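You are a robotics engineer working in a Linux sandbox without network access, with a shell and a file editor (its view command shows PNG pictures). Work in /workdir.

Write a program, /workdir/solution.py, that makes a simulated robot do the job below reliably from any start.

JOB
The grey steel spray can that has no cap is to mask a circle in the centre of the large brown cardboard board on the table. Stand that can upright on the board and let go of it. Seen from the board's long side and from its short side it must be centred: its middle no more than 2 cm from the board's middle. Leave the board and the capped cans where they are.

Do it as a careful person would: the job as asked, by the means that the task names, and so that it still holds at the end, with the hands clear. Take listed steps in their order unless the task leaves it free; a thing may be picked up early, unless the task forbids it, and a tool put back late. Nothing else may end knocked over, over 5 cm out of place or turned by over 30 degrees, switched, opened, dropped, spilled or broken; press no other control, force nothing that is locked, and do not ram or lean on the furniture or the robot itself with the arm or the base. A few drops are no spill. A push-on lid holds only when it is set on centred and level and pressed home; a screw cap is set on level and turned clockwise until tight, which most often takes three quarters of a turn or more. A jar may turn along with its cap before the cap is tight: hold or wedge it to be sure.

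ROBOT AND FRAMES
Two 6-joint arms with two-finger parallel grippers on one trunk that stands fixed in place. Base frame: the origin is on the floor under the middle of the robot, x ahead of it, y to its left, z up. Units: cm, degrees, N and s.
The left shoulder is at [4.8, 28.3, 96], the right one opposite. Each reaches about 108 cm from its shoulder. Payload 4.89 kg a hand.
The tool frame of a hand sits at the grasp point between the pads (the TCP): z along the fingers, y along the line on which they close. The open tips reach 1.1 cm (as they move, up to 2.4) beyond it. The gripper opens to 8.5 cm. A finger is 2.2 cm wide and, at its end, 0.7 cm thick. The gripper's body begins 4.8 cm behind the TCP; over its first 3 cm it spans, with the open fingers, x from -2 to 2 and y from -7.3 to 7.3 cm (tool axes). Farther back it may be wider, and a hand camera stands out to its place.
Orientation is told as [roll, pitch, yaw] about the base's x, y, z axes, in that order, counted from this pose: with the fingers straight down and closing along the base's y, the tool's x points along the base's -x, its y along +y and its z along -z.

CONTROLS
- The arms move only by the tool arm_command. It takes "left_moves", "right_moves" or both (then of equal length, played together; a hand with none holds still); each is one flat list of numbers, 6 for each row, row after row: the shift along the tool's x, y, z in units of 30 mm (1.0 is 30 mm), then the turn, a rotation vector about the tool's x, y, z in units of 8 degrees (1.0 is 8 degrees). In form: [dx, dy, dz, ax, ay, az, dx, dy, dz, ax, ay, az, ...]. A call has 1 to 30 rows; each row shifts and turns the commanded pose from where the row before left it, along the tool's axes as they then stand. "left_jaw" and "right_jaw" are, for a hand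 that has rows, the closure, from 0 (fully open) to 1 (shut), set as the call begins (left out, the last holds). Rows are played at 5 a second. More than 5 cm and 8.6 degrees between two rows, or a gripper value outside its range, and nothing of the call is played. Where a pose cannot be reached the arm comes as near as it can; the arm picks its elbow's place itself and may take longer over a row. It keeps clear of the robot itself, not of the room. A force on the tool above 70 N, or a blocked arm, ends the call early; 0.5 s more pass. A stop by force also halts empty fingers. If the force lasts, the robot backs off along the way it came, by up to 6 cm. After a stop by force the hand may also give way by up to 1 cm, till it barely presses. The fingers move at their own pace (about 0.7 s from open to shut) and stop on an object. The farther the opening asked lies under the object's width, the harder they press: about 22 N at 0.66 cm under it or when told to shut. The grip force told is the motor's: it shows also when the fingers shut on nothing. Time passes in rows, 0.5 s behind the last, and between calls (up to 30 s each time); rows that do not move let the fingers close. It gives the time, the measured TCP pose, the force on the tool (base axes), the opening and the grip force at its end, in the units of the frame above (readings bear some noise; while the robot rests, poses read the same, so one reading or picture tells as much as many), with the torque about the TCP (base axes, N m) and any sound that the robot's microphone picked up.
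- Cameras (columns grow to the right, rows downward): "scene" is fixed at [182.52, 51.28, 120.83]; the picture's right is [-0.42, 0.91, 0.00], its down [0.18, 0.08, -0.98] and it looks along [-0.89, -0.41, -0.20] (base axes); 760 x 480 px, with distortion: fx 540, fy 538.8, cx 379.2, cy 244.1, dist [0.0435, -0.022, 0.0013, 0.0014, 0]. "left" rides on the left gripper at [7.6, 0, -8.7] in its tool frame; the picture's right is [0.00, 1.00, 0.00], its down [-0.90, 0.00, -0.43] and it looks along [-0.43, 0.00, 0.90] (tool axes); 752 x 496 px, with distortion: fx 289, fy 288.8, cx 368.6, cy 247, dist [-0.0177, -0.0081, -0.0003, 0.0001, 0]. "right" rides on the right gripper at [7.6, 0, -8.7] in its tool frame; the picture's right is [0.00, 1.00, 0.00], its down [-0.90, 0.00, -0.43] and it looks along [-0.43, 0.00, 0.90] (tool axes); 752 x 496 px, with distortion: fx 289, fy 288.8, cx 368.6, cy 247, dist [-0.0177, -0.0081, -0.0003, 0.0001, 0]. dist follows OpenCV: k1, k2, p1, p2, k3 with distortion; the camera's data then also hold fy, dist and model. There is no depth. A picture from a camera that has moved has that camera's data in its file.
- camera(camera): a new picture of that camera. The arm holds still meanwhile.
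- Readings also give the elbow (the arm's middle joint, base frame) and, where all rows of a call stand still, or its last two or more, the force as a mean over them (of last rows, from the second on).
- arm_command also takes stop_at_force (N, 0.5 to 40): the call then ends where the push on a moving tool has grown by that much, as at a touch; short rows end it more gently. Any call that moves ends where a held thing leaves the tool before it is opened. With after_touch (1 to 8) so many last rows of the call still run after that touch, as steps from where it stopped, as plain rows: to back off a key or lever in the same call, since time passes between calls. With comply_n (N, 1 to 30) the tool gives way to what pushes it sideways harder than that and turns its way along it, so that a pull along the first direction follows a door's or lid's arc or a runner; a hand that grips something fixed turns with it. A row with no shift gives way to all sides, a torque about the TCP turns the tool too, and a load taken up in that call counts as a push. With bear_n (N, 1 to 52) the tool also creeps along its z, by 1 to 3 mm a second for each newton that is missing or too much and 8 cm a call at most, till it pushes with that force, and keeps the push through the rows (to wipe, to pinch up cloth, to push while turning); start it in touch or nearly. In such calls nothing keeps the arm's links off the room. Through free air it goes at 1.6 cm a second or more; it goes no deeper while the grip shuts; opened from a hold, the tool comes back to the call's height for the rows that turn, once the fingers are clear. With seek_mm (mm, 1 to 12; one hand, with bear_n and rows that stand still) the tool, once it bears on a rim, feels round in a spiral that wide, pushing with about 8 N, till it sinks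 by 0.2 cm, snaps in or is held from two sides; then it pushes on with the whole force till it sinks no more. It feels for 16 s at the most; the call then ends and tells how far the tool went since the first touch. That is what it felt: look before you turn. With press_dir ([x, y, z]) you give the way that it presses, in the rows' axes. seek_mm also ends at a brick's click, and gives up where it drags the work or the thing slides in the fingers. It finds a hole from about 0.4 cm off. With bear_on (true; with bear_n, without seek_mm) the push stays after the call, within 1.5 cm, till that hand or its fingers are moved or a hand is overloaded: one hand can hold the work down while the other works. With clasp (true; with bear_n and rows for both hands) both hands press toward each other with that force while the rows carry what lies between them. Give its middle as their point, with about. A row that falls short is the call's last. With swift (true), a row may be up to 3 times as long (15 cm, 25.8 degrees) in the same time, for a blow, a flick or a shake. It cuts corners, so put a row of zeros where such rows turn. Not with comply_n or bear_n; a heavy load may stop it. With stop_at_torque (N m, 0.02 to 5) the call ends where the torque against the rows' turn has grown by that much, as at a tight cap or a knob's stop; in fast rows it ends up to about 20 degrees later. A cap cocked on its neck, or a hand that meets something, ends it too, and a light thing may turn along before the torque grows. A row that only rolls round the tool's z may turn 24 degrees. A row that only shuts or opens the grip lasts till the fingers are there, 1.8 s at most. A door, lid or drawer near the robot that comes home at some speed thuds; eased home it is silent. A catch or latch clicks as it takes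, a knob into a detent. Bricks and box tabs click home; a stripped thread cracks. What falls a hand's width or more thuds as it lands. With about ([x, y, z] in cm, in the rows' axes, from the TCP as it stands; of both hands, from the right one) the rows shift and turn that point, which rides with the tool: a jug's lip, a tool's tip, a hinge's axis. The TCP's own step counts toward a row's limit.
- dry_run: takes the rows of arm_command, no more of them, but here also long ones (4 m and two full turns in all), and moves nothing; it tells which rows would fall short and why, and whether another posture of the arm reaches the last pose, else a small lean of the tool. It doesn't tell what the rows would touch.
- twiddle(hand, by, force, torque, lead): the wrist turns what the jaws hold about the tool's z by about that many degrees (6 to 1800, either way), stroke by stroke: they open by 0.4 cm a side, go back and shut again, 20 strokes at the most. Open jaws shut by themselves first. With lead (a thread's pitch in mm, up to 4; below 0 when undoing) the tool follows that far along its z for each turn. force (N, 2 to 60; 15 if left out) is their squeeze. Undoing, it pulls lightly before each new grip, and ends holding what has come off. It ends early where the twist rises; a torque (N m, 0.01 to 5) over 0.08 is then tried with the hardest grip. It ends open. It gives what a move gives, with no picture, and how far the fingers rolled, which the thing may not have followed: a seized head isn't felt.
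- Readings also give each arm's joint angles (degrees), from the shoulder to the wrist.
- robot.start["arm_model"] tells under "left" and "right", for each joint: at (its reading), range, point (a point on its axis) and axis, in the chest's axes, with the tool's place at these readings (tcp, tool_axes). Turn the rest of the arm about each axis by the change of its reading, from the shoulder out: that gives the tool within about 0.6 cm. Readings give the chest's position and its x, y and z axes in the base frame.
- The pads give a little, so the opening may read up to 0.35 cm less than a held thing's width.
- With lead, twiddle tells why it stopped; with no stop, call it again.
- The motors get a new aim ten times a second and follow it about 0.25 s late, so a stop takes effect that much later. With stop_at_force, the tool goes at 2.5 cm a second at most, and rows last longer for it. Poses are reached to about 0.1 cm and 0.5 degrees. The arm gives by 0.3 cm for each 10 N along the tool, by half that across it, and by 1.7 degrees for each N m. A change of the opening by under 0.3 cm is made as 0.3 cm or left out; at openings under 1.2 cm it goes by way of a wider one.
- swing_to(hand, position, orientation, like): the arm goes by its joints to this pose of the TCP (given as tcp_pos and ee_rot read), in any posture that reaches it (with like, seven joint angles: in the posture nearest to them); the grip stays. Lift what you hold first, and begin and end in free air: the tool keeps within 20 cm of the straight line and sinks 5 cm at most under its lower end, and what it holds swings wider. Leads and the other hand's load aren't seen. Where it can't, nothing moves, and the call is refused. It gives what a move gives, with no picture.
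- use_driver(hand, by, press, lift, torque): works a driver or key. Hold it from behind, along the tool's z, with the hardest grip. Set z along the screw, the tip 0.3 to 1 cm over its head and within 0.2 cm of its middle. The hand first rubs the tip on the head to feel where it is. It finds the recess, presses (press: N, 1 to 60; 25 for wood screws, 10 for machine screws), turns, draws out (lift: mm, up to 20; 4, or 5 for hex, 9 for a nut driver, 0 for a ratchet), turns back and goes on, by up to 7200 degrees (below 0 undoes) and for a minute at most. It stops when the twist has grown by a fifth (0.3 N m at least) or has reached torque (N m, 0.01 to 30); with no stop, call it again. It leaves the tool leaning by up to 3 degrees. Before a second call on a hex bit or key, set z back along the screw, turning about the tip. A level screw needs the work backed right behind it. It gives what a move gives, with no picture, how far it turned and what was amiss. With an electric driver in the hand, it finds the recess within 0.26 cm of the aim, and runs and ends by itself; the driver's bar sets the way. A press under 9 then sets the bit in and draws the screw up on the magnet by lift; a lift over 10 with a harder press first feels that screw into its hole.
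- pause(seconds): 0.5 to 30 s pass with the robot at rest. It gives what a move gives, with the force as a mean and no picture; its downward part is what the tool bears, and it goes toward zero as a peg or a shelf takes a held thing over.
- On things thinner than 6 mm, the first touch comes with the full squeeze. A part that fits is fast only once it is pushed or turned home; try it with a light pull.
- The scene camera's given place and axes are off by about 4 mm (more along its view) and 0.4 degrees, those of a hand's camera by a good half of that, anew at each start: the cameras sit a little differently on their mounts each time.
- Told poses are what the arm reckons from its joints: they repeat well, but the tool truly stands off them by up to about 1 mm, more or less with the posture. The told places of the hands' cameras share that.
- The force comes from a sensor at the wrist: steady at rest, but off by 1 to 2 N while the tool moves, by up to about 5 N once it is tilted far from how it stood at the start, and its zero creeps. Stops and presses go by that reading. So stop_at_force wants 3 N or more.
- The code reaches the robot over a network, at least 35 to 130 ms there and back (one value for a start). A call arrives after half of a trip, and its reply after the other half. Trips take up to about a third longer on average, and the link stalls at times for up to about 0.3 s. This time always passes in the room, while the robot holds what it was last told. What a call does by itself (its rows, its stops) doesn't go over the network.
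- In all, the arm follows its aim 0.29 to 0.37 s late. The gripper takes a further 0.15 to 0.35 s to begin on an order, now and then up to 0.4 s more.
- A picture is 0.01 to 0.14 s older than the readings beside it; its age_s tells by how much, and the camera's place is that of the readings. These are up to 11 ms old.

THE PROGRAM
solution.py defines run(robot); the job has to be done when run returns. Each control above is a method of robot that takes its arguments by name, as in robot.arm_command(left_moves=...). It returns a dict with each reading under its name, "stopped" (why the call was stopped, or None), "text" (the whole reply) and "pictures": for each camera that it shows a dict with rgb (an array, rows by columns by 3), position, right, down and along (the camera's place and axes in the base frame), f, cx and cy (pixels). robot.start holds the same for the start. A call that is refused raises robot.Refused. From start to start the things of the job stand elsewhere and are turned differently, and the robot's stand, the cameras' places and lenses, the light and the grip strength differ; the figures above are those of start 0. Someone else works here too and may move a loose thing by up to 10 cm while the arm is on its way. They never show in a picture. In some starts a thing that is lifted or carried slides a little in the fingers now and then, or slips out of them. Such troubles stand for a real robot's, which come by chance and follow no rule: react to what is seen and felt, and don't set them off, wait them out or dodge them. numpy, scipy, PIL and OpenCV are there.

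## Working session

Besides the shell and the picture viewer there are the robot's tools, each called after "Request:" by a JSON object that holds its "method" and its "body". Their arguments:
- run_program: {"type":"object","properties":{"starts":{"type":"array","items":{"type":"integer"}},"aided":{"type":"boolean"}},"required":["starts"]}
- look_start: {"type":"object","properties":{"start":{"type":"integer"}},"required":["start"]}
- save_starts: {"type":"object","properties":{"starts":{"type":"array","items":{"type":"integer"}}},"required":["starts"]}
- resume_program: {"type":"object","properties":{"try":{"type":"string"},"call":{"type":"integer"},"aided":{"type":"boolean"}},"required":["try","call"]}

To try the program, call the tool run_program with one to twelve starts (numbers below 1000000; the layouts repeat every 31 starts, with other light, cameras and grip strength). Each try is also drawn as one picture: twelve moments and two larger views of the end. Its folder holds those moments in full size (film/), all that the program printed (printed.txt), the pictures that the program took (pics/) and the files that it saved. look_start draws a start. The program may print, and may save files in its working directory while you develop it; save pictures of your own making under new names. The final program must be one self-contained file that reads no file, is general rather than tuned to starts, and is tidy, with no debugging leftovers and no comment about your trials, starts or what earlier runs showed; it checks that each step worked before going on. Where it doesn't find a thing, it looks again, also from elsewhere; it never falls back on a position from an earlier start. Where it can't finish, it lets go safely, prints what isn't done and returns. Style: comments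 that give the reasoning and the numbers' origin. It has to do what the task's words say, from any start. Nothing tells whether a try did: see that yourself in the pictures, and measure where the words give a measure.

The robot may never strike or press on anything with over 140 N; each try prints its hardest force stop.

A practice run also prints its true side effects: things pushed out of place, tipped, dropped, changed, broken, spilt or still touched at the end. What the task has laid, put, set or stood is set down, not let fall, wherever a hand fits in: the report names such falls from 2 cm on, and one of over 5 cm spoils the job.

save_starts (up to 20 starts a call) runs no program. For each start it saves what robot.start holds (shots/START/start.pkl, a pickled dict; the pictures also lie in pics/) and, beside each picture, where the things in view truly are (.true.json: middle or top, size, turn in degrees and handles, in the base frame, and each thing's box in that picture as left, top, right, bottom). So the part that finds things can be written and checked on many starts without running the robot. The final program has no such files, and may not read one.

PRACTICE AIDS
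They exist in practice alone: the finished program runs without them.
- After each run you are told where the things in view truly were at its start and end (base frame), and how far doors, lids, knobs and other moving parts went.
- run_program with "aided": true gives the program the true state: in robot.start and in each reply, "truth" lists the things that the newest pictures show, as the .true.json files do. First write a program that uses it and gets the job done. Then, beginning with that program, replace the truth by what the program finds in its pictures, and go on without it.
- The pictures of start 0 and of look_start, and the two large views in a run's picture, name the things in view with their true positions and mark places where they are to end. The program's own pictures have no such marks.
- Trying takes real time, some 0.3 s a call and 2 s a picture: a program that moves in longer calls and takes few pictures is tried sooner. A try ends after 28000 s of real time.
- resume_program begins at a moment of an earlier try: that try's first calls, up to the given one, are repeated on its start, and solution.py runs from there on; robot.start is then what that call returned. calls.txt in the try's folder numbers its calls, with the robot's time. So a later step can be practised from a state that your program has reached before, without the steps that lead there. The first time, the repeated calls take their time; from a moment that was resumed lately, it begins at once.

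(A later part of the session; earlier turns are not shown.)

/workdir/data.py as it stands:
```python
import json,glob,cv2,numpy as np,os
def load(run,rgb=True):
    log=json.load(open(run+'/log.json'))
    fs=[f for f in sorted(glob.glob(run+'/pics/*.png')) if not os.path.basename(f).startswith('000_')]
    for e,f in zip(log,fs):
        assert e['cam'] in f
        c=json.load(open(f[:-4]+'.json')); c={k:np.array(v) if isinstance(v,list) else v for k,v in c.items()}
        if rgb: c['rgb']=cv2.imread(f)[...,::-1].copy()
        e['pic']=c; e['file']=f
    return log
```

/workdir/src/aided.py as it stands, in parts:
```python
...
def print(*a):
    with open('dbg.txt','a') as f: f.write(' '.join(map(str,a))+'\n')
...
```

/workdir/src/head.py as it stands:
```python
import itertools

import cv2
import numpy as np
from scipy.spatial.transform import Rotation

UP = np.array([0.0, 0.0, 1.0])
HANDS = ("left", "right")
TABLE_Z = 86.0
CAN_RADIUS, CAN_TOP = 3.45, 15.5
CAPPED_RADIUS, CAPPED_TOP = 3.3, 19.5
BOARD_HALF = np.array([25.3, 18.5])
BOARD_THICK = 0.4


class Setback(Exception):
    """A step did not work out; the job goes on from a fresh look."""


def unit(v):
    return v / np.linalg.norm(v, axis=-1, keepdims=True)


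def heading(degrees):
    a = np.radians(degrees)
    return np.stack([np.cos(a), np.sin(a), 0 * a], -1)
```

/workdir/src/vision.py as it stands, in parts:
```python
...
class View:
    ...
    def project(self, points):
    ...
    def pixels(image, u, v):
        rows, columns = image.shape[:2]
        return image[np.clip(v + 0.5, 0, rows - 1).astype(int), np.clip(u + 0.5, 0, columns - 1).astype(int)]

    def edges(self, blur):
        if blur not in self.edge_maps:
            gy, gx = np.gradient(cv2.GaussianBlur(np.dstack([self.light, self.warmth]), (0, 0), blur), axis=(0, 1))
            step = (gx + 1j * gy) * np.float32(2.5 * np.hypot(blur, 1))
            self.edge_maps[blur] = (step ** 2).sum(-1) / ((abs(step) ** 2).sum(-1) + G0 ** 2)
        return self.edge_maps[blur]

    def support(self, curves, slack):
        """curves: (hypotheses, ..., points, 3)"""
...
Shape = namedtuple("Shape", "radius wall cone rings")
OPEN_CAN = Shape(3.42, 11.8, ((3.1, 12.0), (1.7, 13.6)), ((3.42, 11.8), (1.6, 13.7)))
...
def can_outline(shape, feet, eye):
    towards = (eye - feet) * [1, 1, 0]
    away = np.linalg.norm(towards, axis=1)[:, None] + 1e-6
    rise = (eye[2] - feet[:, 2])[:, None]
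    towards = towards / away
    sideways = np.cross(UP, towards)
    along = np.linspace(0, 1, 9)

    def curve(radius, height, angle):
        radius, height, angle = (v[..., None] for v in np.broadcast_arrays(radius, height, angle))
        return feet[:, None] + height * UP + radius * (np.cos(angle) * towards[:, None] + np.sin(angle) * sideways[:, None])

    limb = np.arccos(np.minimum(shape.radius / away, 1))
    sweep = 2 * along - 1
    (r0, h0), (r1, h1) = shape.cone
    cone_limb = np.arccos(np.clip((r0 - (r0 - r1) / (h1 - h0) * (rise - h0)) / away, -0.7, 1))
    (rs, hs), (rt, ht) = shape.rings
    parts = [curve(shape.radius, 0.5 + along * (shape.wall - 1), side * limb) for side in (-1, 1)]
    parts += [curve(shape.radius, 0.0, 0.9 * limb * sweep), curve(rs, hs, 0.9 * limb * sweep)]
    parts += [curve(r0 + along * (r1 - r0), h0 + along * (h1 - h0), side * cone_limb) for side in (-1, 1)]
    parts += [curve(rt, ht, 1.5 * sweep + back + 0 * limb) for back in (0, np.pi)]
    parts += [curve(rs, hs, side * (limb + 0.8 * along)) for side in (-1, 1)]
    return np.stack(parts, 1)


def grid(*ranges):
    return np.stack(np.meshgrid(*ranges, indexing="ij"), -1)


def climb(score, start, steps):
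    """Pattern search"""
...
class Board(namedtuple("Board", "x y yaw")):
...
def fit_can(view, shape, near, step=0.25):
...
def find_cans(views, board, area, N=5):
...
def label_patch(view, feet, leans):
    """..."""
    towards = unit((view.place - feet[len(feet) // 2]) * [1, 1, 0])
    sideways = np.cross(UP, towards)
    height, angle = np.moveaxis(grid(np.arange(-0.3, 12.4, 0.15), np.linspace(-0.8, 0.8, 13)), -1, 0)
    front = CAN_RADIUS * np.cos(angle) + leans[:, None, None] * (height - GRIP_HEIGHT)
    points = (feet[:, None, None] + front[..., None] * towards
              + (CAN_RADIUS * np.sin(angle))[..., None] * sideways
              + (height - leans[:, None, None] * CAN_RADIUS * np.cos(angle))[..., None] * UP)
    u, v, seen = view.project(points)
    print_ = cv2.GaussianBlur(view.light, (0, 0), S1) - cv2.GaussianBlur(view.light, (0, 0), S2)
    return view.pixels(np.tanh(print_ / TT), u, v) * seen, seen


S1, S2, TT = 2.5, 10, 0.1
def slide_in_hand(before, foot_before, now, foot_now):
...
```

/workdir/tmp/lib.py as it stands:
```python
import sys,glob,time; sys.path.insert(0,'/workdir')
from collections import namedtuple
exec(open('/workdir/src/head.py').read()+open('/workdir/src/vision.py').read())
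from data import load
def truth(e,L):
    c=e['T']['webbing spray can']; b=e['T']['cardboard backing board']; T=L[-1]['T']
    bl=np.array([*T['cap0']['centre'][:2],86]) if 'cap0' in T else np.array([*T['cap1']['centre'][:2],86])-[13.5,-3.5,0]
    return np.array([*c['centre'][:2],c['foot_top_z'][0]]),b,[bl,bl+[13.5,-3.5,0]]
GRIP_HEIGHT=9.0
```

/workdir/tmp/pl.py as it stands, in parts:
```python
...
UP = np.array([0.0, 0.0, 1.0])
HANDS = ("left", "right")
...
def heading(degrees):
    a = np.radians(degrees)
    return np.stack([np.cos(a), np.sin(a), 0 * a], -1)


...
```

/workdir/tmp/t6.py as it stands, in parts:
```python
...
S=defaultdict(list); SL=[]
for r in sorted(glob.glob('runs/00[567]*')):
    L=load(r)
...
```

```bash
cd /workdir; cat > tmp/t7.py <<'E'
from lib import *
ims=[]
for r,st in [('007_start17','pre'),('007_start9','pre'),('007_start12','pre'),('007_start17','grasp'),('007_start9','grasp'),('007_start12','grasp')]:
    L=load('runs/'+r); e=[e for e in L if e['stage'].startswith(st)][0]; can,b,caps=truth(e,L); v=View(e['pic'],True)
    im=(255*(v.camera['rgb'][...,::-1]/255)**.6).astype('u1').copy(); im=cv2.resize(im,None,fx=1.6,fy=1.6)
    f,m,s=fit_can(v,OPEN_CAN,can,.3); print(r,st,f-can,m/s)
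    for p,c in((can,(0,0,255)),(f,(0,255,0))):
        a,bb,s=v.project(can_outline(OPEN_CAN,p[None],v.place)[0])
        for x,y in zip(a.ravel(),bb.ravel()): cv2.circle(im,(int(1.6*x+.3),int(1.6*y+.3)),1,c,-1)
    ims.append(im[:740,430:750] if st=='pre' else im[:740,400:780])
cv2.imwrite('tmp/a.png',np.hstack(ims))
E
python3 tmp/t7.py
```

```text
007_start17 pre [ 0.495 -0.135  0.   ] 0.5165840344719265
007_start9 pre [ 0.165 -0.6    0.   ] 0.4351786893062329
007_start12 pre [ 0.18  -0.405  0.   ] 0.5809917892585414
007_start17 grasp [ 0.45  -0.075  0.   ] 0.38610181674070265
007_start9 grasp [ 0.285 -0.615  0.   ] 0.28967986394512796
007_start12 grasp [ 0.195 -0.285  0.   ] 0.48850527907860175
```

View /workdir/tmp/a.png

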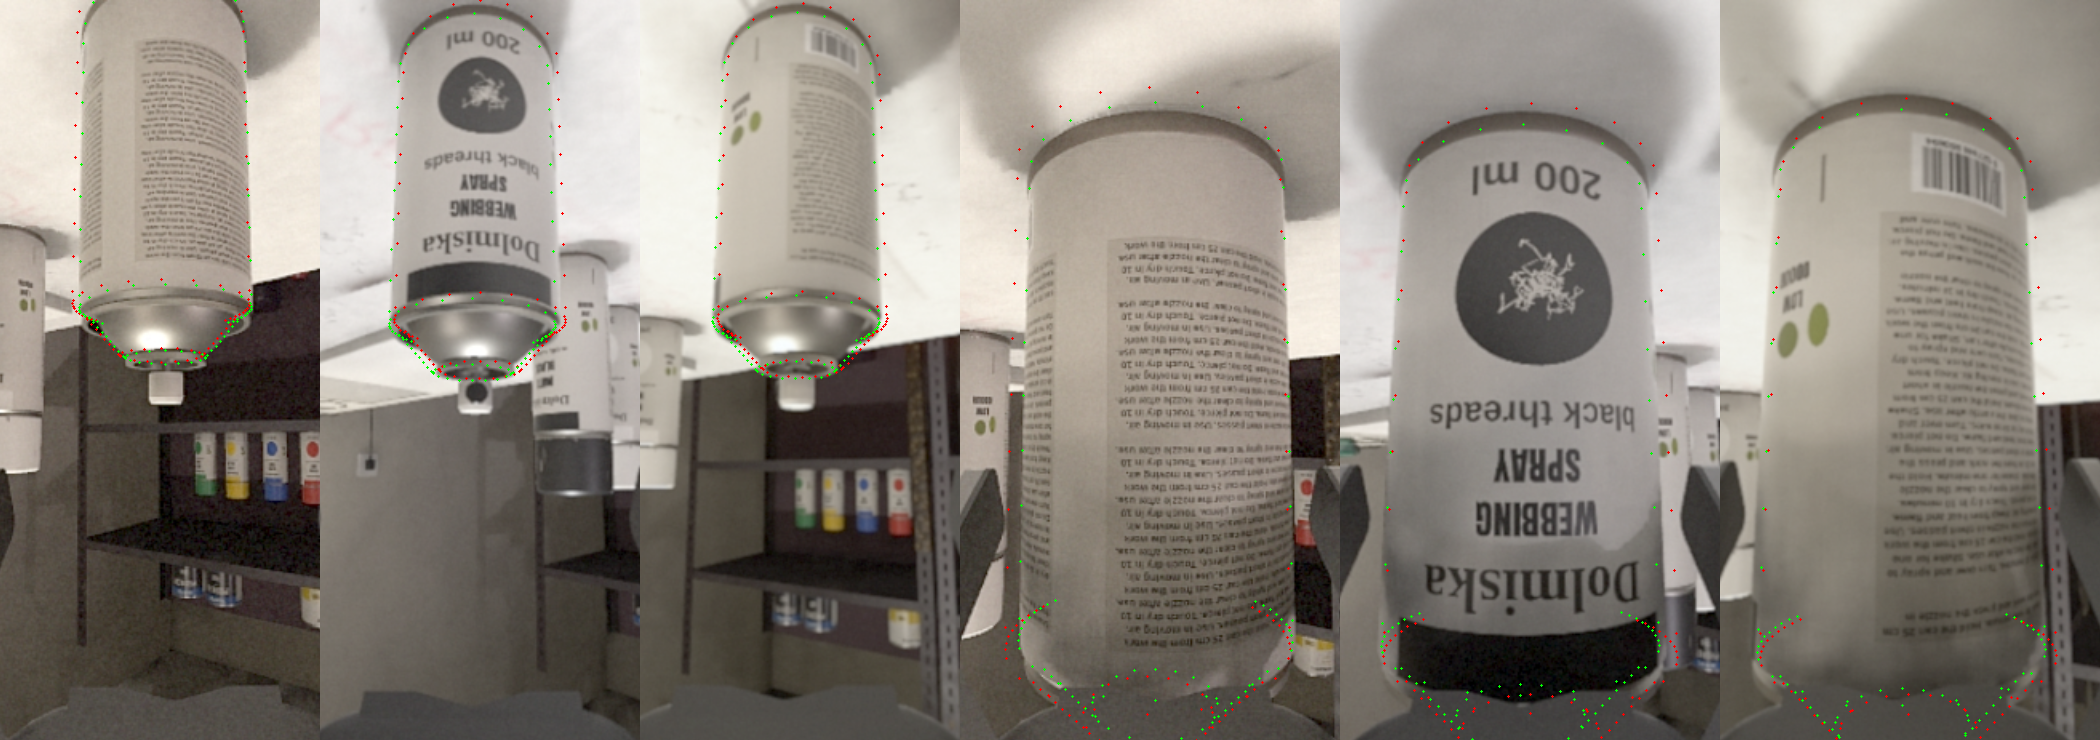

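```bash
cd /workdir; cat >> src/vision.py <<'E'


def mount_error(picture, tcp, axes, opening):
    view = View(picture, on_hand=False)
    half = opening / 2
    corners = np.array([(1.1, half + PT, PB), (1.1, half + PT, PZ), (1.1, half, PZ), (-1.1, half, PZ), (-1.1, half, PB)])
    pad = np.linspace(corners[:-1], corners[1:], 12, axis=1)
    outline = tcp + np.concatenate([pad, pad * [1, -1, 1]]) @ axes.T
    error, score = climb(lambda errors, slack: view.support(outline - (errors @ view.axes)[:, None, None], slack / 2)[0].mean(-1),
                         np.zeros(3), (0.2, 0.2, 0.2))
    return error, score
PT,PB,PZ=0.7,-2.0,1.1
E
cat > tmp/t8.py <<'E'
from lib import *
import lib,pickle
np.set_printoptions(precision=2,suppress=True,linewidth=150)
FD=np.diag([-1.,1,-1])
def cal(s,h):
    return mount_error(s['pictures'][h],np.array(s[h+'_tcp_pos']),Rotation.from_euler('xyz',s[h+'_ee_rot'],degrees=True).as_matrix()@FD,s[h+'_gripper_width'])
if __name__=='__main__':
  S=[pickle.load(open(f'shots/{i}/start.pkl','rb')) for i in range(40)]
  for lib.PT in(0.7,0.8):
    A=np.array([[*e,v] for s in S for h in HANDS for e,v in [cal(s,h)]]); print(lib.PT,A.mean(0),A.std(0),A.min(0),A.max(0))
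  lib.PT=.7
  for r in sorted(glob.glob('runs/007*')):
    L=load(r); e=[e for e in L if e['stage'].startswith('pre')][0]; h=e['cam']; can,b,caps=truth(e,L); v=View(e['pic'],True)
    F=heading(e['now'][h+'_ee_rot'][2]+np.array([0,90])); f=fit_can(v,OPEN_CAN,can,.3); err,sc=cal(S[int(r.split('start')[1])],h)
    v.place=v.place+err@v.axes; g=fit_can(v,OPEN_CAN,can,.3); print(r,err,'%.2f'%sc,F@(f[0]-can),'%.2f'%(f[1]/f[2]),F@(g[0]-can),'%.2f'%(g[1]/g[2]))
E
python3 tmp/t8.py
```

```text
0.7 [ 0.03 -0.14  0.1   0.85] [0.17 0.15 0.32 0.04] [-0.35 -0.55 -0.55  0.6 ] [0.48 0.2  0.84 0.9 ]
0.8 [ 0.03 -0.16  0.03  0.81] [0.17 0.16 0.33 0.04] [-0.37 -0.58 -0.63  0.62] [0.45 0.29 0.82 0.86]
runs/007_start10 [-0.17  0.18  0.22] 0.88 [-0.13  0.13] 0.58 [ 0.29 -0.08] 0.56
runs/007_start11 [-0.05 -0.23  0.37] 0.76 [0.15 0.14] 0.44 [0.31 0.08] 0.57
runs/007_start12 [ 0.23  0.05 -0.01] 0.82 [ 0.36 -0.26] 0.58 [ 0.51 -0.05] 0.57
runs/007_start13 [ 0.05 -0.05  0.19] 0.85 [ 0.1  -0.02] 0.44 [0.37 0.02] 0.47
runs/007_start14 [ 0.48 -0.03  0.3 ] 0.74 [ 0.52 -0.57] 0.48 [ 0.5  -0.05] 0.58
runs/007_start15 [-0.17  0.03  0.14] 0.82 [0.22 0.05] 0.61 [ 0.29 -0.12] 0.61
runs/007_start16 [-0.12 -0.23  0.  ] 0.88 [0.29 0.07] 0.44 [ 0.53 -0.09] 0.48
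runs/007_start17 [-0.23 -0.2  -0.43] 0.89 [0.49 0.17] 0.52 [1.15 0.07] 0.40
runs/007_start5 [0.03 0.08 0.26] 0.86 [ 0.58 -0.06] 0.47 [ 0.25 -0.14] 0.53
runs/007_start7 [ 0.2  -0.03 -0.39] 0.83 [ 0.71 -0.19] 0.57 [ 0.35 -0.02] 0.55
runs/007_start8 [ 0.12 -0.12  0.49] 0.87 [-0.02 -0.06] 0.51 [ 0.15 -0.01] 0.57
runs/007_start9 [ 0.2  -0.09 -0.17] 0.89 [ 0.53 -0.32] 0.44 [0.38 0.01] 0.46
```

```bash
cd /workdir; sed -i 's/PT,PB,PZ=0.7,-2.0,1.1/PT,PB,PZ=0.7,-2.0,0.95/' src/vision.py; cat > tmp/t9.py <<'E'
from t8 import *
from collections import defaultdict
D=[];E=[]
for r in sorted(glob.glob('runs/00[567]*')):
    L=load(r); s=pickle.load(open('shots/%s/start.pkl'%r.split('start')[1],'rb')); C={h:cal(s,h)[0] for h in HANDS}; E+=C.values(); n=defaultdict(int)
    for e in L:
        h=e['cam']; st=e['stage'][:-len(h)]
        if e['stage'].endswith(h) and st in('lookout','pre','grasp','after') and n[st]<1:
            n[st]+=1; v=View(e['pic'],True); v.place=v.place+C[h]@v.axes; v.edges(1.5); v.edges(2.0); v.edge_maps={k:m.astype('c8') for k,m in v.edge_maps.items()}
            D.append((st,v,truth(e,L)[0],heading(e['now'][h+'_ee_rot'][2]+np.array([0,90]))))
print(np.mean(E,0),np.std(E,0))
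d=grid(*[[-.1,0,.1]]*3).reshape(-1,3)
def sc(p):
    sh=Shape(p[0],p[1],((p[2],p[3]),(p[4],p[5])),((p[6],p[7]),(p[8],p[9])))
    return np.mean([v.support(can_outline(sh,f+d,v.place),.08)[0].mean(1).max() for st,v,f,F in D]),sh
p=np.array([3.35,11.6,3.0,12.2,1.7,13.5,3.42,11.95,1.6,13.7]); b=sc(p)[0]; print(b)
for step in(.15,.1,.05,.05):
  for k in range(10):
    if k==1: continue
    for sg in(1,-1):
        q=p.copy(); q[k]+=sg*step; c=sc(q)[0]
        if c>b: p,b=q,c
print(p,b); sh=sc(p)[1]
S=defaultdict(list)
for st,v,f,F in D:
    g,m,s=fit_can(v,sh,f+np.random.uniform(-.5,.5,3)*[1,1,0],.3); S[st].append([m/s,*F@(g-f)])
for k,a in S.items(): a=np.array(a); print(k,len(a),a.min(0),a.mean(0),a.max(0),a.std(0)[1:])
E
time python3 tmp/t9.py
```

```text
[ 0.01 -0.04 -0.01] [0.19 0.16 0.31]
0.49217136140864765
[ 3.45 11.6   3.3  12.05  1.65 13.35  3.22 12.15  1.35 13.75] 0.5676595337244323
lookout 21 [ 0.69  0.04 -0.26] [ 0.77  0.24 -0.07] [0.83 0.63 0.12] [0.13 0.1 ]
pre 21 [ 0.37 -0.69 -0.14] [ 0.73  0.14 -0.02] [0.84 0.48 0.11] [0.28 0.07]
grasp 21 [ 0.19 -0.2  -0.33] [ 0.33  0.3  -0.01] [0.55 1.35 0.33] [0.39 0.14]
after 21 [ 0.39 -0.36 -0.12] [0.67 0.19 0.02] [0.78 1.45 0.25] [0.37 0.09]
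real	0m23.184s
user	0m20.992s
sys	0m2.363s
```

```bash
cd /workdir; sed -i 's/OPEN_CAN = .*/OPEN_CAN = Shape(3.4, 11.6, ((3.3, 12.05), (1.65, 13.4)), ((3.25, 12.15), (1.4, 13.75)))/; s/curve(shape.radius, 0.0, 0.9/curve(shape.radius, FH, 0.9/' src/vision.py; echo "FH=0.2" >> src/vision.py
python3 - <<'E'
s=open('src/vision.py').read()
s=s.replace('''    print_ = cv2.GaussianBlur(view.light, (0, 0), S1) - cv2.GaussianBlur(view.light, (0, 0), S2)
    return view.pixels(np.tanh(print_ / TT), u, v) * seen, seen
''','''    steps = np.gradient(cv2.GaussianBlur(view.light, (0, 0), S1), axis=0) * 2.5 * S1
    return view.pixels(np.tanh(steps / TT), u, v) * seen, seen
''')
open('src/vision.py','w').write(s)
E
cat > tmp/t10.py <<'E'
from t8 import *
from collections import defaultdict
S=defaultdict(list); SL=defaultdict(list)
for r in sorted(glob.glob('runs/00[567]*')):
    L=load(r); s=pickle.load(open('shots/%s/start.pkl'%r.split('start')[1],'rb')); C={h:cal(s,h)[0] for h in HANDS}; n=0
    for e in L:
        if not e['stage'].endswith(e['cam']): continue
        h=e['cam']; st=e['stage'][:-len(h)]; can,b,caps=truth(e,L); B=Board(*b['centre'][:2],b['yaw'])
        tcp=np.array(e['now'][h+'_tcp_pos']); yaw=e['now'][h+'_ee_rot'][2]; F=heading(yaw+np.array([0,90]))
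        v=View(e['pic'],True); v.place=v.place+C[h]@v.axes
        if sys.argv[1]=='a':
          if st in('lookout','pre'):
            for lib.FH in(0.0,0.25):
              v.free[:]=1
              area=can+np.random.uniform(-.5,.5,3)*[1,1,0]+grid(np.arange(-12.,13),np.arange(-12.,13),[0])
              cs=find_cans([v],B,area,2); o=[c for c in cs if c.shape is OPEN_CAN]
              if not o: print('none',r,st,[(c.score,c.foot-can) for c in cs]); continue
              S[st,lib.FH].append([o[0].score,o[1].score if len(o)>1 else 0,*F@(o[0].foot-can)])
          continue
        if st=='gripped': ref=(v,can,F@(can-tcp),(can-tcp)[2],e['T']['webbing spray can']['centre'][2]-tcp[2])
        if st in('leg','held'):
            t=ref[4]-(e['T']['webbing spray can']['centre'][2]-tcp[2]); n+=1
            if t<.15 and n%3: continue
            for lib.S1,lib.TT in[(2.5,.15),(4,.1),(4,.25),(6,.15)]:
                d,m=slide_in_hand(ref[0],ref[1],v,tcp+ref[2]@F+ref[3]*UP)
                SL[lib.S1,lib.TT].append([t,d,m])
for k,a in S.items(): a=np.array(a); print(k,len(a),'score,other,along,lateral',a.min(0),a.mean(0),a.max(0),a.std(0)[2:])
for key,a in SL.items():
    a=np.array(a); k=a[:,0]<1; print(key,'err',abs(a[k,0]-a[k,1]).max(),'match',a[k,2].min(),a[k,2].mean()); print(a[~k].T)
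E
(python3 tmp/t10.py a > tmp/o1 & python3 tmp/t10.py b > tmp/o2; wait); cat tmp/o1 tmp/o2
```

```text
('lookout', 0.0) 29 score,other,along,lateral [ 0.71  0.   -0.07 -0.28] [ 0.78  0.1   0.17 -0.1 ] [0.84 0.37 0.59 0.1 ] [0.13 0.1 ]
('lookout', 0.25) 29 score,other,along,lateral [ 0.69  0.   -0.11 -0.27] [ 0.77  0.09  0.16 -0.08] [0.83 0.37 0.5  0.14] [0.13 0.1 ]
('pre', 0.0) 29 score,other,along,lateral [ 0.34  0.   -0.83 -0.2 ] [ 0.7   0.09  0.02 -0.04] [0.83 0.37 0.8  0.09] [0.32 0.07]
('pre', 0.25) 29 score,other,along,lateral [ 0.4   0.   -1.   -0.28] [ 0.7   0.08  0.02 -0.05] [0.82 0.35 0.75 0.08] [0.31 0.07]
(2.5, 0.15) err 0.18999999999998618 match 0.486855685710907 0.688297020352405
[[3.13 3.07 4.56 4.61 4.58 4.94 3.72 3.58 3.72]
 [3.1  3.   4.4  4.1  4.1  4.4  3.6  3.7  3.9 ]
 [0.64 0.56 0.73 0.62 0.65 0.41 0.65 0.59 0.54]]
(4, 0.1) err 0.1899999999999975 match 0.5280382633209229 0.7095919549465179
[[3.13 3.07 4.56 4.61 4.58 4.94 3.72 3.58 3.72]
 [3.1  3.   4.4  4.1  4.4  4.4  3.7  3.7  3.6 ]
 [0.71 0.55 0.74 0.63 0.68 0.62 0.71 0.66 0.52]]
(4, 0.25) err 0.18999999999998618 match 0.47406458854675293 0.7013006469477778
[[3.13 3.07 4.56 4.61 4.58 4.94 3.72 3.58 3.72]
 [3.1  3.1  4.4  4.1  4.4  4.4  3.7  3.8  4.1 ]
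 [0.77 0.57 0.77 0.65 0.68 0.55 0.73 0.62 0.47]]
(6, 0.15) err 1.0099999999999905 match 0.5069588422775269 0.725696659606436
[[3.13 3.07 4.56 4.61 4.58 4.94 3.72 3.58 3.72]
 [3.1  3.1  4.4  4.2  4.4  4.4  3.7  3.7  3.6 ]
 [0.73 0.54 0.76 0.68 0.71 0.61 0.7  0.66 0.5 ]]
```

```bash
cd /workdir && ls && ls src tmp runs && cat src/head.py src/plan.py
```

```text
data.py
kin0.py
mont.py
pics
prof.py
rep.py
runs
shots
solution.py
src
start0
summ.py
tmp
runs:
003_start0
004_start0
004_start2
004_start23
005_start0
005_start2
005_start23
006_start1
006_start2
006_start23
006_start3
006_start4
006_start6
007_start10
007_start11
007_start12
007_start13
007_start14
007_start15
007_start16
007_start17
007_start5
007_start7
007_start8
007_start9

src:
aided.py
head.py
plan.py
vision.py

tmp:
a.png
b.png
lib.py
o1
o2
pl.py
t1.py
t10.py
t2.py
t3.py
t4.py
t5.py
t6.py
t7.py
t8.py
t9.py
import itertools

import cv2
import numpy as np
from scipy.spatial.transform import Rotation

UP = np.array([0.0, 0.0, 1.0])
HANDS = ("left", "right")
TABLE_Z = 86.0
CAN_RADIUS, CAN_TOP = 3.45, 15.5
CAPPED_RADIUS, CAPPED_TOP = 3.3, 19.5
BOARD_HALF = np.array([25.3, 18.5])
BOARD_THICK = 0.4


class Setback(Exception):
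    """A step did not work out; the job goes on from a fresh look."""


def unit(v):
    return v / np.linalg.norm(v, axis=-1, keepdims=True)


def heading(degrees):
    a = np.radians(degrees)
    return np.stack([np.cos(a), np.sin(a), 0 * a], -1)


FINGERS_DOWN = np.diag([-1.0, 1.0, -1.0])
GRIP_HEIGHT = 9.0
CARRY_LIFT = 3.5


def tool_axes(poses):
    poses = np.asarray(poses, float)
    angles = np.stack([0 * poses[..., 3], -poses[..., 3], poses[..., 4]], -1)
    return Rotation.from_euler("xyz", angles, degrees=True).as_matrix() @ FINGERS_DOWN


def sampled(waypoints, per_leg=8):
    w = np.asarray(waypoints, float)
    return np.vstack([np.linspace(a, b, per_leg) for a, b in zip(w, w[1:])])


HAND_BALLS = np.array(
    [(0, 0, z, 4.0) for z in range(-27, -10, 2)]
    + [(7.6, 0, -9.7, 3.3), (4.5, 0, -11, 2.5)]
    + [(0, side * y, z, r) for side in (-1, 1) for y, z, r in
       [(4.3, 0.3, 1.1), (4.5, -1.5, 1.4), (5.0, -3.5, 1.9), (5.2, -5.5, 2.3), (5.2, -7.2, 2.3), (3.5, -9, 2.5)]])


class Arm:
    def __init__(self, start, hand):
        model = start["arm_model"][hand]
        point, axis = np.array(model["point"]), np.array(model["axis"])
        across = axis[1]
        self.hand = hand
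        self.base = point[0] + start["chest position"]
        self.upper, self.fore = (np.linalg.norm(np.cross(point[j] - point[i], across)) for i, j in [(1, 3), (3, 4)])
        self.offset = (point[5] - point[0]) @ across
        self.plane = (point[4] - point[0]) @ across
        self.wrist = abs((point[6] - point[5]) @ axis[5])
        self.tool = abs((model["tcp"] - point[5]) @ axis[6])

    def bearing(self, place):
        dx, dy, _ = (place - self.base).T
        return np.degrees(np.arctan2(dy, dx) - np.arcsin(self.offset / np.hypot(dx, dy)))

    def margins(self, poses, others):
        axes = tool_axes(poses)
        tcp, fingers = poses[:, :3], axes[:, :, 2]
        wrist3 = tcp - self.tool * fingers
        yaw = self.bearing(wrist3)
        ahead, across = heading(yaw), heading(yaw + 90)
        link = unit(np.cross(fingers, across))
        wrist2 = wrist3 - self.wrist * link
        wrist1 = wrist2 - (self.offset - self.plane) * across
        out, rise = np.sum((wrist1 - self.base) * ahead, 1), wrist1[:, 2] - self.base[2]
        span = np.hypot(out, rise)
        bend = np.arccos(np.clip((span ** 2 + self.upper ** 2 - self.fore ** 2) / (2 * span * self.upper), -1, 1))
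        slope = (np.arctan2(rise, out) + bend)[:, None]
        elbow = self.base + self.plane * across + self.upper * (np.cos(slope) * ahead + np.sin(slope) * UP)
        tubes = [np.linspace(elbow, wrist1, 16, axis=1),
                 np.linspace(wrist1 - 2 * np.sign(self.offset) * across, wrist2, 8, axis=1),
                 np.linspace(wrist2 - link, wrist3 + link, 7, axis=1)]
        balls = np.concatenate([tcp[:, None] + HAND_BALLS[:, :3] @ axes.transpose(0, 2, 1)] + tubes, axis=1)
        radii = np.concatenate([HAND_BALLS[:, 3], np.full(31, 4.0)])
        gap = np.inf
        for foot in others:
            aside = np.linalg.norm(balls[..., :2] - foot[:2], axis=-1) - CAPPED_RADIUS
            above = balls[..., 2] - foot[2] - CAPPED_TOP
            away = np.where((aside > 0) & (above > 0), np.hypot(aside, above), np.maximum(aside, above))
            gap = min(gap, np.min(away - radii))
        return self.upper + self.fore - span.max(), gap

    def rating(self, poses, others):
        slack, gap = self.margins(poses, others)
        return min(slack, 4.0) / 2 + min(gap, 5.0) if slack > 0.5 and gap > 0.5 else -np.inf

    def lookout(self, foot):
        yaw = self.bearing(foot)
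        back = max(14.0, np.linalg.norm((foot - self.base)[:2]) - 88.0)
        return np.array([*(foot - back * heading(yaw) + 30.0 * UP), 25.0, yaw])

    def plan_reach(self, foot, others, grips):
        best = (-np.inf, None)
        for (tilt, short), turn, back in itertools.product(grips, range(-40, 41, 5), (6.0, 2.0)):
            yaw = self.bearing(foot) + turn
            way = [self.lookout(foot), holding(foot + 10.0 * UP - back * heading(yaw), tilt, short, yaw),
                   holding(foot, tilt, short, yaw)]
            value = self.rating(sampled(way), others) - abs(turn) / 60 - abs(tilt - 55) / 40 - short - abs(back - 6) / 10
            if value > best[0]:
                best = (value, Reach(tilt, short, yaw, way))
        return best

    def plan_carry(self, foot, goal, pick, place, others):
        best = (-np.inf, None)
        detours = [(goal - foot) / 2] + [d * heading(a) for d in (12, 20) for a in range(0, 360, 30)]
        for detour in detours:
            feet = sampled([foot, foot + detour, goal], 12)
            feet[:, 2] = foot[2] + CARRY_LIFT
            run = np.concatenate([[0], np.cumsum(np.linalg.norm(np.diff(feet, axis=0), axis=1))])
            turns = np.interp(run, [0, run[-1]], [pick.yaw - self.bearing(foot), place.yaw - self.bearing(goal)])
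            way = np.array([holding(f, pick.tilt, pick.short, self.bearing(f) + t) for f, t in zip(feet, turns)])
            gap = min([np.linalg.norm((feet - o)[:, :2], axis=1).min() - CAN_RADIUS - CAPPED_RADIUS for o in others] + [5.0])
            value = self.rating(way, others) + gap - (run[-1] - np.linalg.norm(goal - foot)) / 20
            if gap > 0.5 and value > best[0]:
                best = (value, way)
        return best

    def plan_transfer(self, foot, goal, others):
        best = (-np.inf, None)
        for grip in itertools.product((55, 60, 65), (0.6, 1.0)):
            (a, pick), (b, place) = (self.plan_reach(p, others, [grip]) for p in (foot, goal))
            if min(a, b) > best[0]:
                c, carry = self.plan_carry(foot, goal, pick, place, others)
                if carry is not None:
                    best = (min(a, b), Transfer(self, pick, carry, place))
        return best


def holding(foot, tilt, short, yaw):
    return np.array([*(foot + GRIP_HEIGHT * UP - short * heading(yaw)), tilt, yaw])


from collections import namedtuple
Reach = namedtuple("Reach", "tilt short yaw way")
Transfer = namedtuple("Transfer", "arm pick carry place")
```

```bash
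cd /workdir && cat src/aided.py
```

```text
import json
def print(*a):
    with open('dbg.txt','a') as f: f.write(' '.join(map(str,a))+'\n')
SURVEY = {"left": np.array([60, 24, 140, 18, -12.]), "right": np.array([62, -26, 136, 22, 8.])}
ASIDE = {"left": np.array([58, 56, 134, 22, -35.]), "right": np.array([58, -56, 134, 22, 35.])}
OTHER = {"left": "right", "right": "left"}

class Job:
    def __init__(self, robot):
        self.robot = robot; self.now = robot.start; self.T = {}; self.log = []
        self.arms = {h: Arm(robot.start, h) for h in HANDS}

    def pose(self, hand):
        R = Rotation.from_euler("xyz", self.now[hand + "_ee_rot"], degrees=True).as_matrix() @ FINGERS_DOWN
        return np.array(self.now[hand + "_tcp_pos"]), R

    def rows(self, hand, way, step):
        at, axes = self.pose(hand); rows = []
        for pose in way:
            turn = Rotation.from_matrix(axes.T @ tool_axes(pose)).as_rotvec()
            count = int(np.ceil(max(np.linalg.norm(pose[:3] - at) / step, np.degrees(np.linalg.norm(turn)) / 6, 1e-6)))
            for _ in range(count):
                rows.append([*(axes.T @ (pose[:3] - at) / count / 3), *(np.degrees(turn) / count / 8)])
                axes = axes @ Rotation.from_rotvec(turn / count).as_matrix()
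            at = pose[:3]
        return rows

    def move(self, ways, step=4.0, **options):
        rows = {h: self.rows(h, w, step) for h, w in ways.items()}
        count = max(map(len, rows.values()))
        for r in rows.values(): r += [[0] * 6] * (count - len(r))
        for i in range(0, count, 30):
            self.now = self.robot.arm_command(**{h + "_moves": np.ravel(r[i:i + 30]).tolist() for h, r in rows.items()}, **options)
            if self.now["stopped"]: break
        for h, w in ways.items():
            print('move', h, self.now['time'], np.round(w[-1], 1), 'err', np.round(self.pose(h)[0] - w[-1][:3], 2), 'F', self.now[h + '_force'], 'w', self.now[h + '_gripper_width'], self.now[h + '_grasp_force'], self.now['stopped'], self.now.get('sound'))
        if self.now['stopped']: print(self.now['text'])
        return self.now["stopped"]

    def jaw(self, hand, closure):
        self.now = self.robot.arm_command(**{hand + "_moves": [0] * 6 * 5, hand + "_jaw": closure})
        print('jaw', closure, self.now[hand + '_gripper_width'], self.now[hand + '_grasp_force'], self.now[hand + '_force'], self.now['stopped'])

    def look(self, stage, cams):
        for c in cams:
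            q = self.robot.camera(camera=c)
            caps = []
            for t in q['truth']:
                if t['name'] == 'spray can cap': caps.append(t)
                else: self.T[t['name']] = t
            for t in caps: self.T['cap%d' % (t['yaw'] < -92)] = t
            self.log.append(dict(stage=stage, cam=c, T=dict(self.T), now={k: v for k, v in self.now.items() if k not in ('pictures', 'truth', 'text')}))
        json.dump(self.log, open('log.json', 'w'))
        can = self.T['webbing spray can']; b = self.T['cardboard backing board']
        print('LOOK', stage, self.now['time'], can['centre'], can['tilt'], b['centre'], [t['centre'] for k, t in self.T.items() if k[:3] == 'cap'])
        self.tilt = can['tilt']
        return (np.array([*can['centre'][:2], can['foot_top_z'][0]]), np.array([*b['centre'][:2], 86.4]),
                [np.array([*t['centre'][:2], 86]) for k, t in self.T.items() if k[:3] == 'cap'])

    def transfer(self, t, foot, goal, others):
        h = t.arm.hand; o = OTHER[h]
        self.move({h: [t.pick.way[0]], o: [ASIDE[o]]})
        for stage, k in (('lookout', 1), ('pre', 2)):
            f, _, _ = self.look(stage + h, [h, o] if k == 1 else [h])
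            if np.linalg.norm(f - foot) > 0.5:
                self.move({h: [t.pick.way[0]]}); raise Setback('moved')
            self.move({h: [t.pick.way[k]]}, step=3 if k == 1 else 1.5)
        self.look('grasp' + h, [h])
        self.jaw(h, 0.4)
        self.look('gripped' + h, [h])
        way = t.carry
        run = np.concatenate([[0], np.cumsum(np.linalg.norm(np.diff(way[:, :3], axis=0), axis=1))])
        at = lambda s: np.array([np.interp(s, run, way[:, k]) for k in range(5)])
        def outside(p):
            b = self.T['cardboard backing board']; f = p[:3] + t.pick.short * heading(p[4]) - b['centre']
            q = np.abs([f @ heading(b['yaw']), f @ heading(b['yaw'] + 90)]) - BOARD_HALF
            return np.linalg.norm(np.maximum(q, 0)) + min(q.max(), 0) - CAN_RADIUS
        s = 0; z0 = foot[2] + 6.9 - self.pose(h)[0][2]
        while True:
            p = at(s)
            bad = self.move({h: [p]}, step=1.5)
            self.look('leg' + h, [h])
            c = self.T['webbing spray can']; drop = z0 - (c['centre'][2] - self.pose(h)[0][2])
            print('LEG', self.now['time'], 'drop %.1f' % drop, c['tilt'], self.now[h + '_force'], self.now[h + '_gripper_width'], self.now[h + '_grasp_force'], bad)
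            if bad or drop > 1.3 or s >= run[-1]: break
            g = outside(p)
            s = min(run[-1], s + (7 if g < -1 else np.clip(g - 0.5, 2, 7)))
        self.look('held' + h, [o, 'scene'])
        if drop < 3:
            self.move({h: [p - [0, 0, CARRY_LIFT + 1.0, 0, 0]]}, step=0.15, stop_at_force=4)
        self.jaw(h, 0)
        p[:3] = self.pose(h)[0]
        self.move({h: [p + [*(10 * UP - 4 * heading(p[4])), 0, 0]]}, step=2)
        self.look('after' + h, [h])
        self.move({h: [t.arm.lookout(p[:3] * [1, 1, 0] + 86 * UP)]})

def run(robot):
    job = Job(robot)
    job.move({h: [np.array([*job.pose(h)[0][:2], 125, 0, 0])] for h in HANDS})
    for attempt in range(10):
        job.move({h: [SURVEY[h]] for h in HANDS})
        foot, goal, others = job.look('survey', ['left', 'right', 'scene'])
        if np.linalg.norm((foot - goal)[:2]) < 1 or job.tilt > 10: return
        b0 = job.T.setdefault('b0', {'c': list(goal)})
        if not others: others = [np.array([93.5, -45, 86]), np.array([107, -48.5, 86])]
        v, t = max((a.plan_transfer(foot, goal, others) for a in job.arms.values()), key=lambda x: x[0])
        if t is None:
            goal = np.array([85, -12, 86.]); v, t = job.arms['right'].plan_transfer(foot, goal, others)
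        print('plan', v, t.arm.hand, t.pick[:3], t.place[:3])
        try: job.transfer(t, foot, goal, others)
        except Setback as e: print('setback', e)
```

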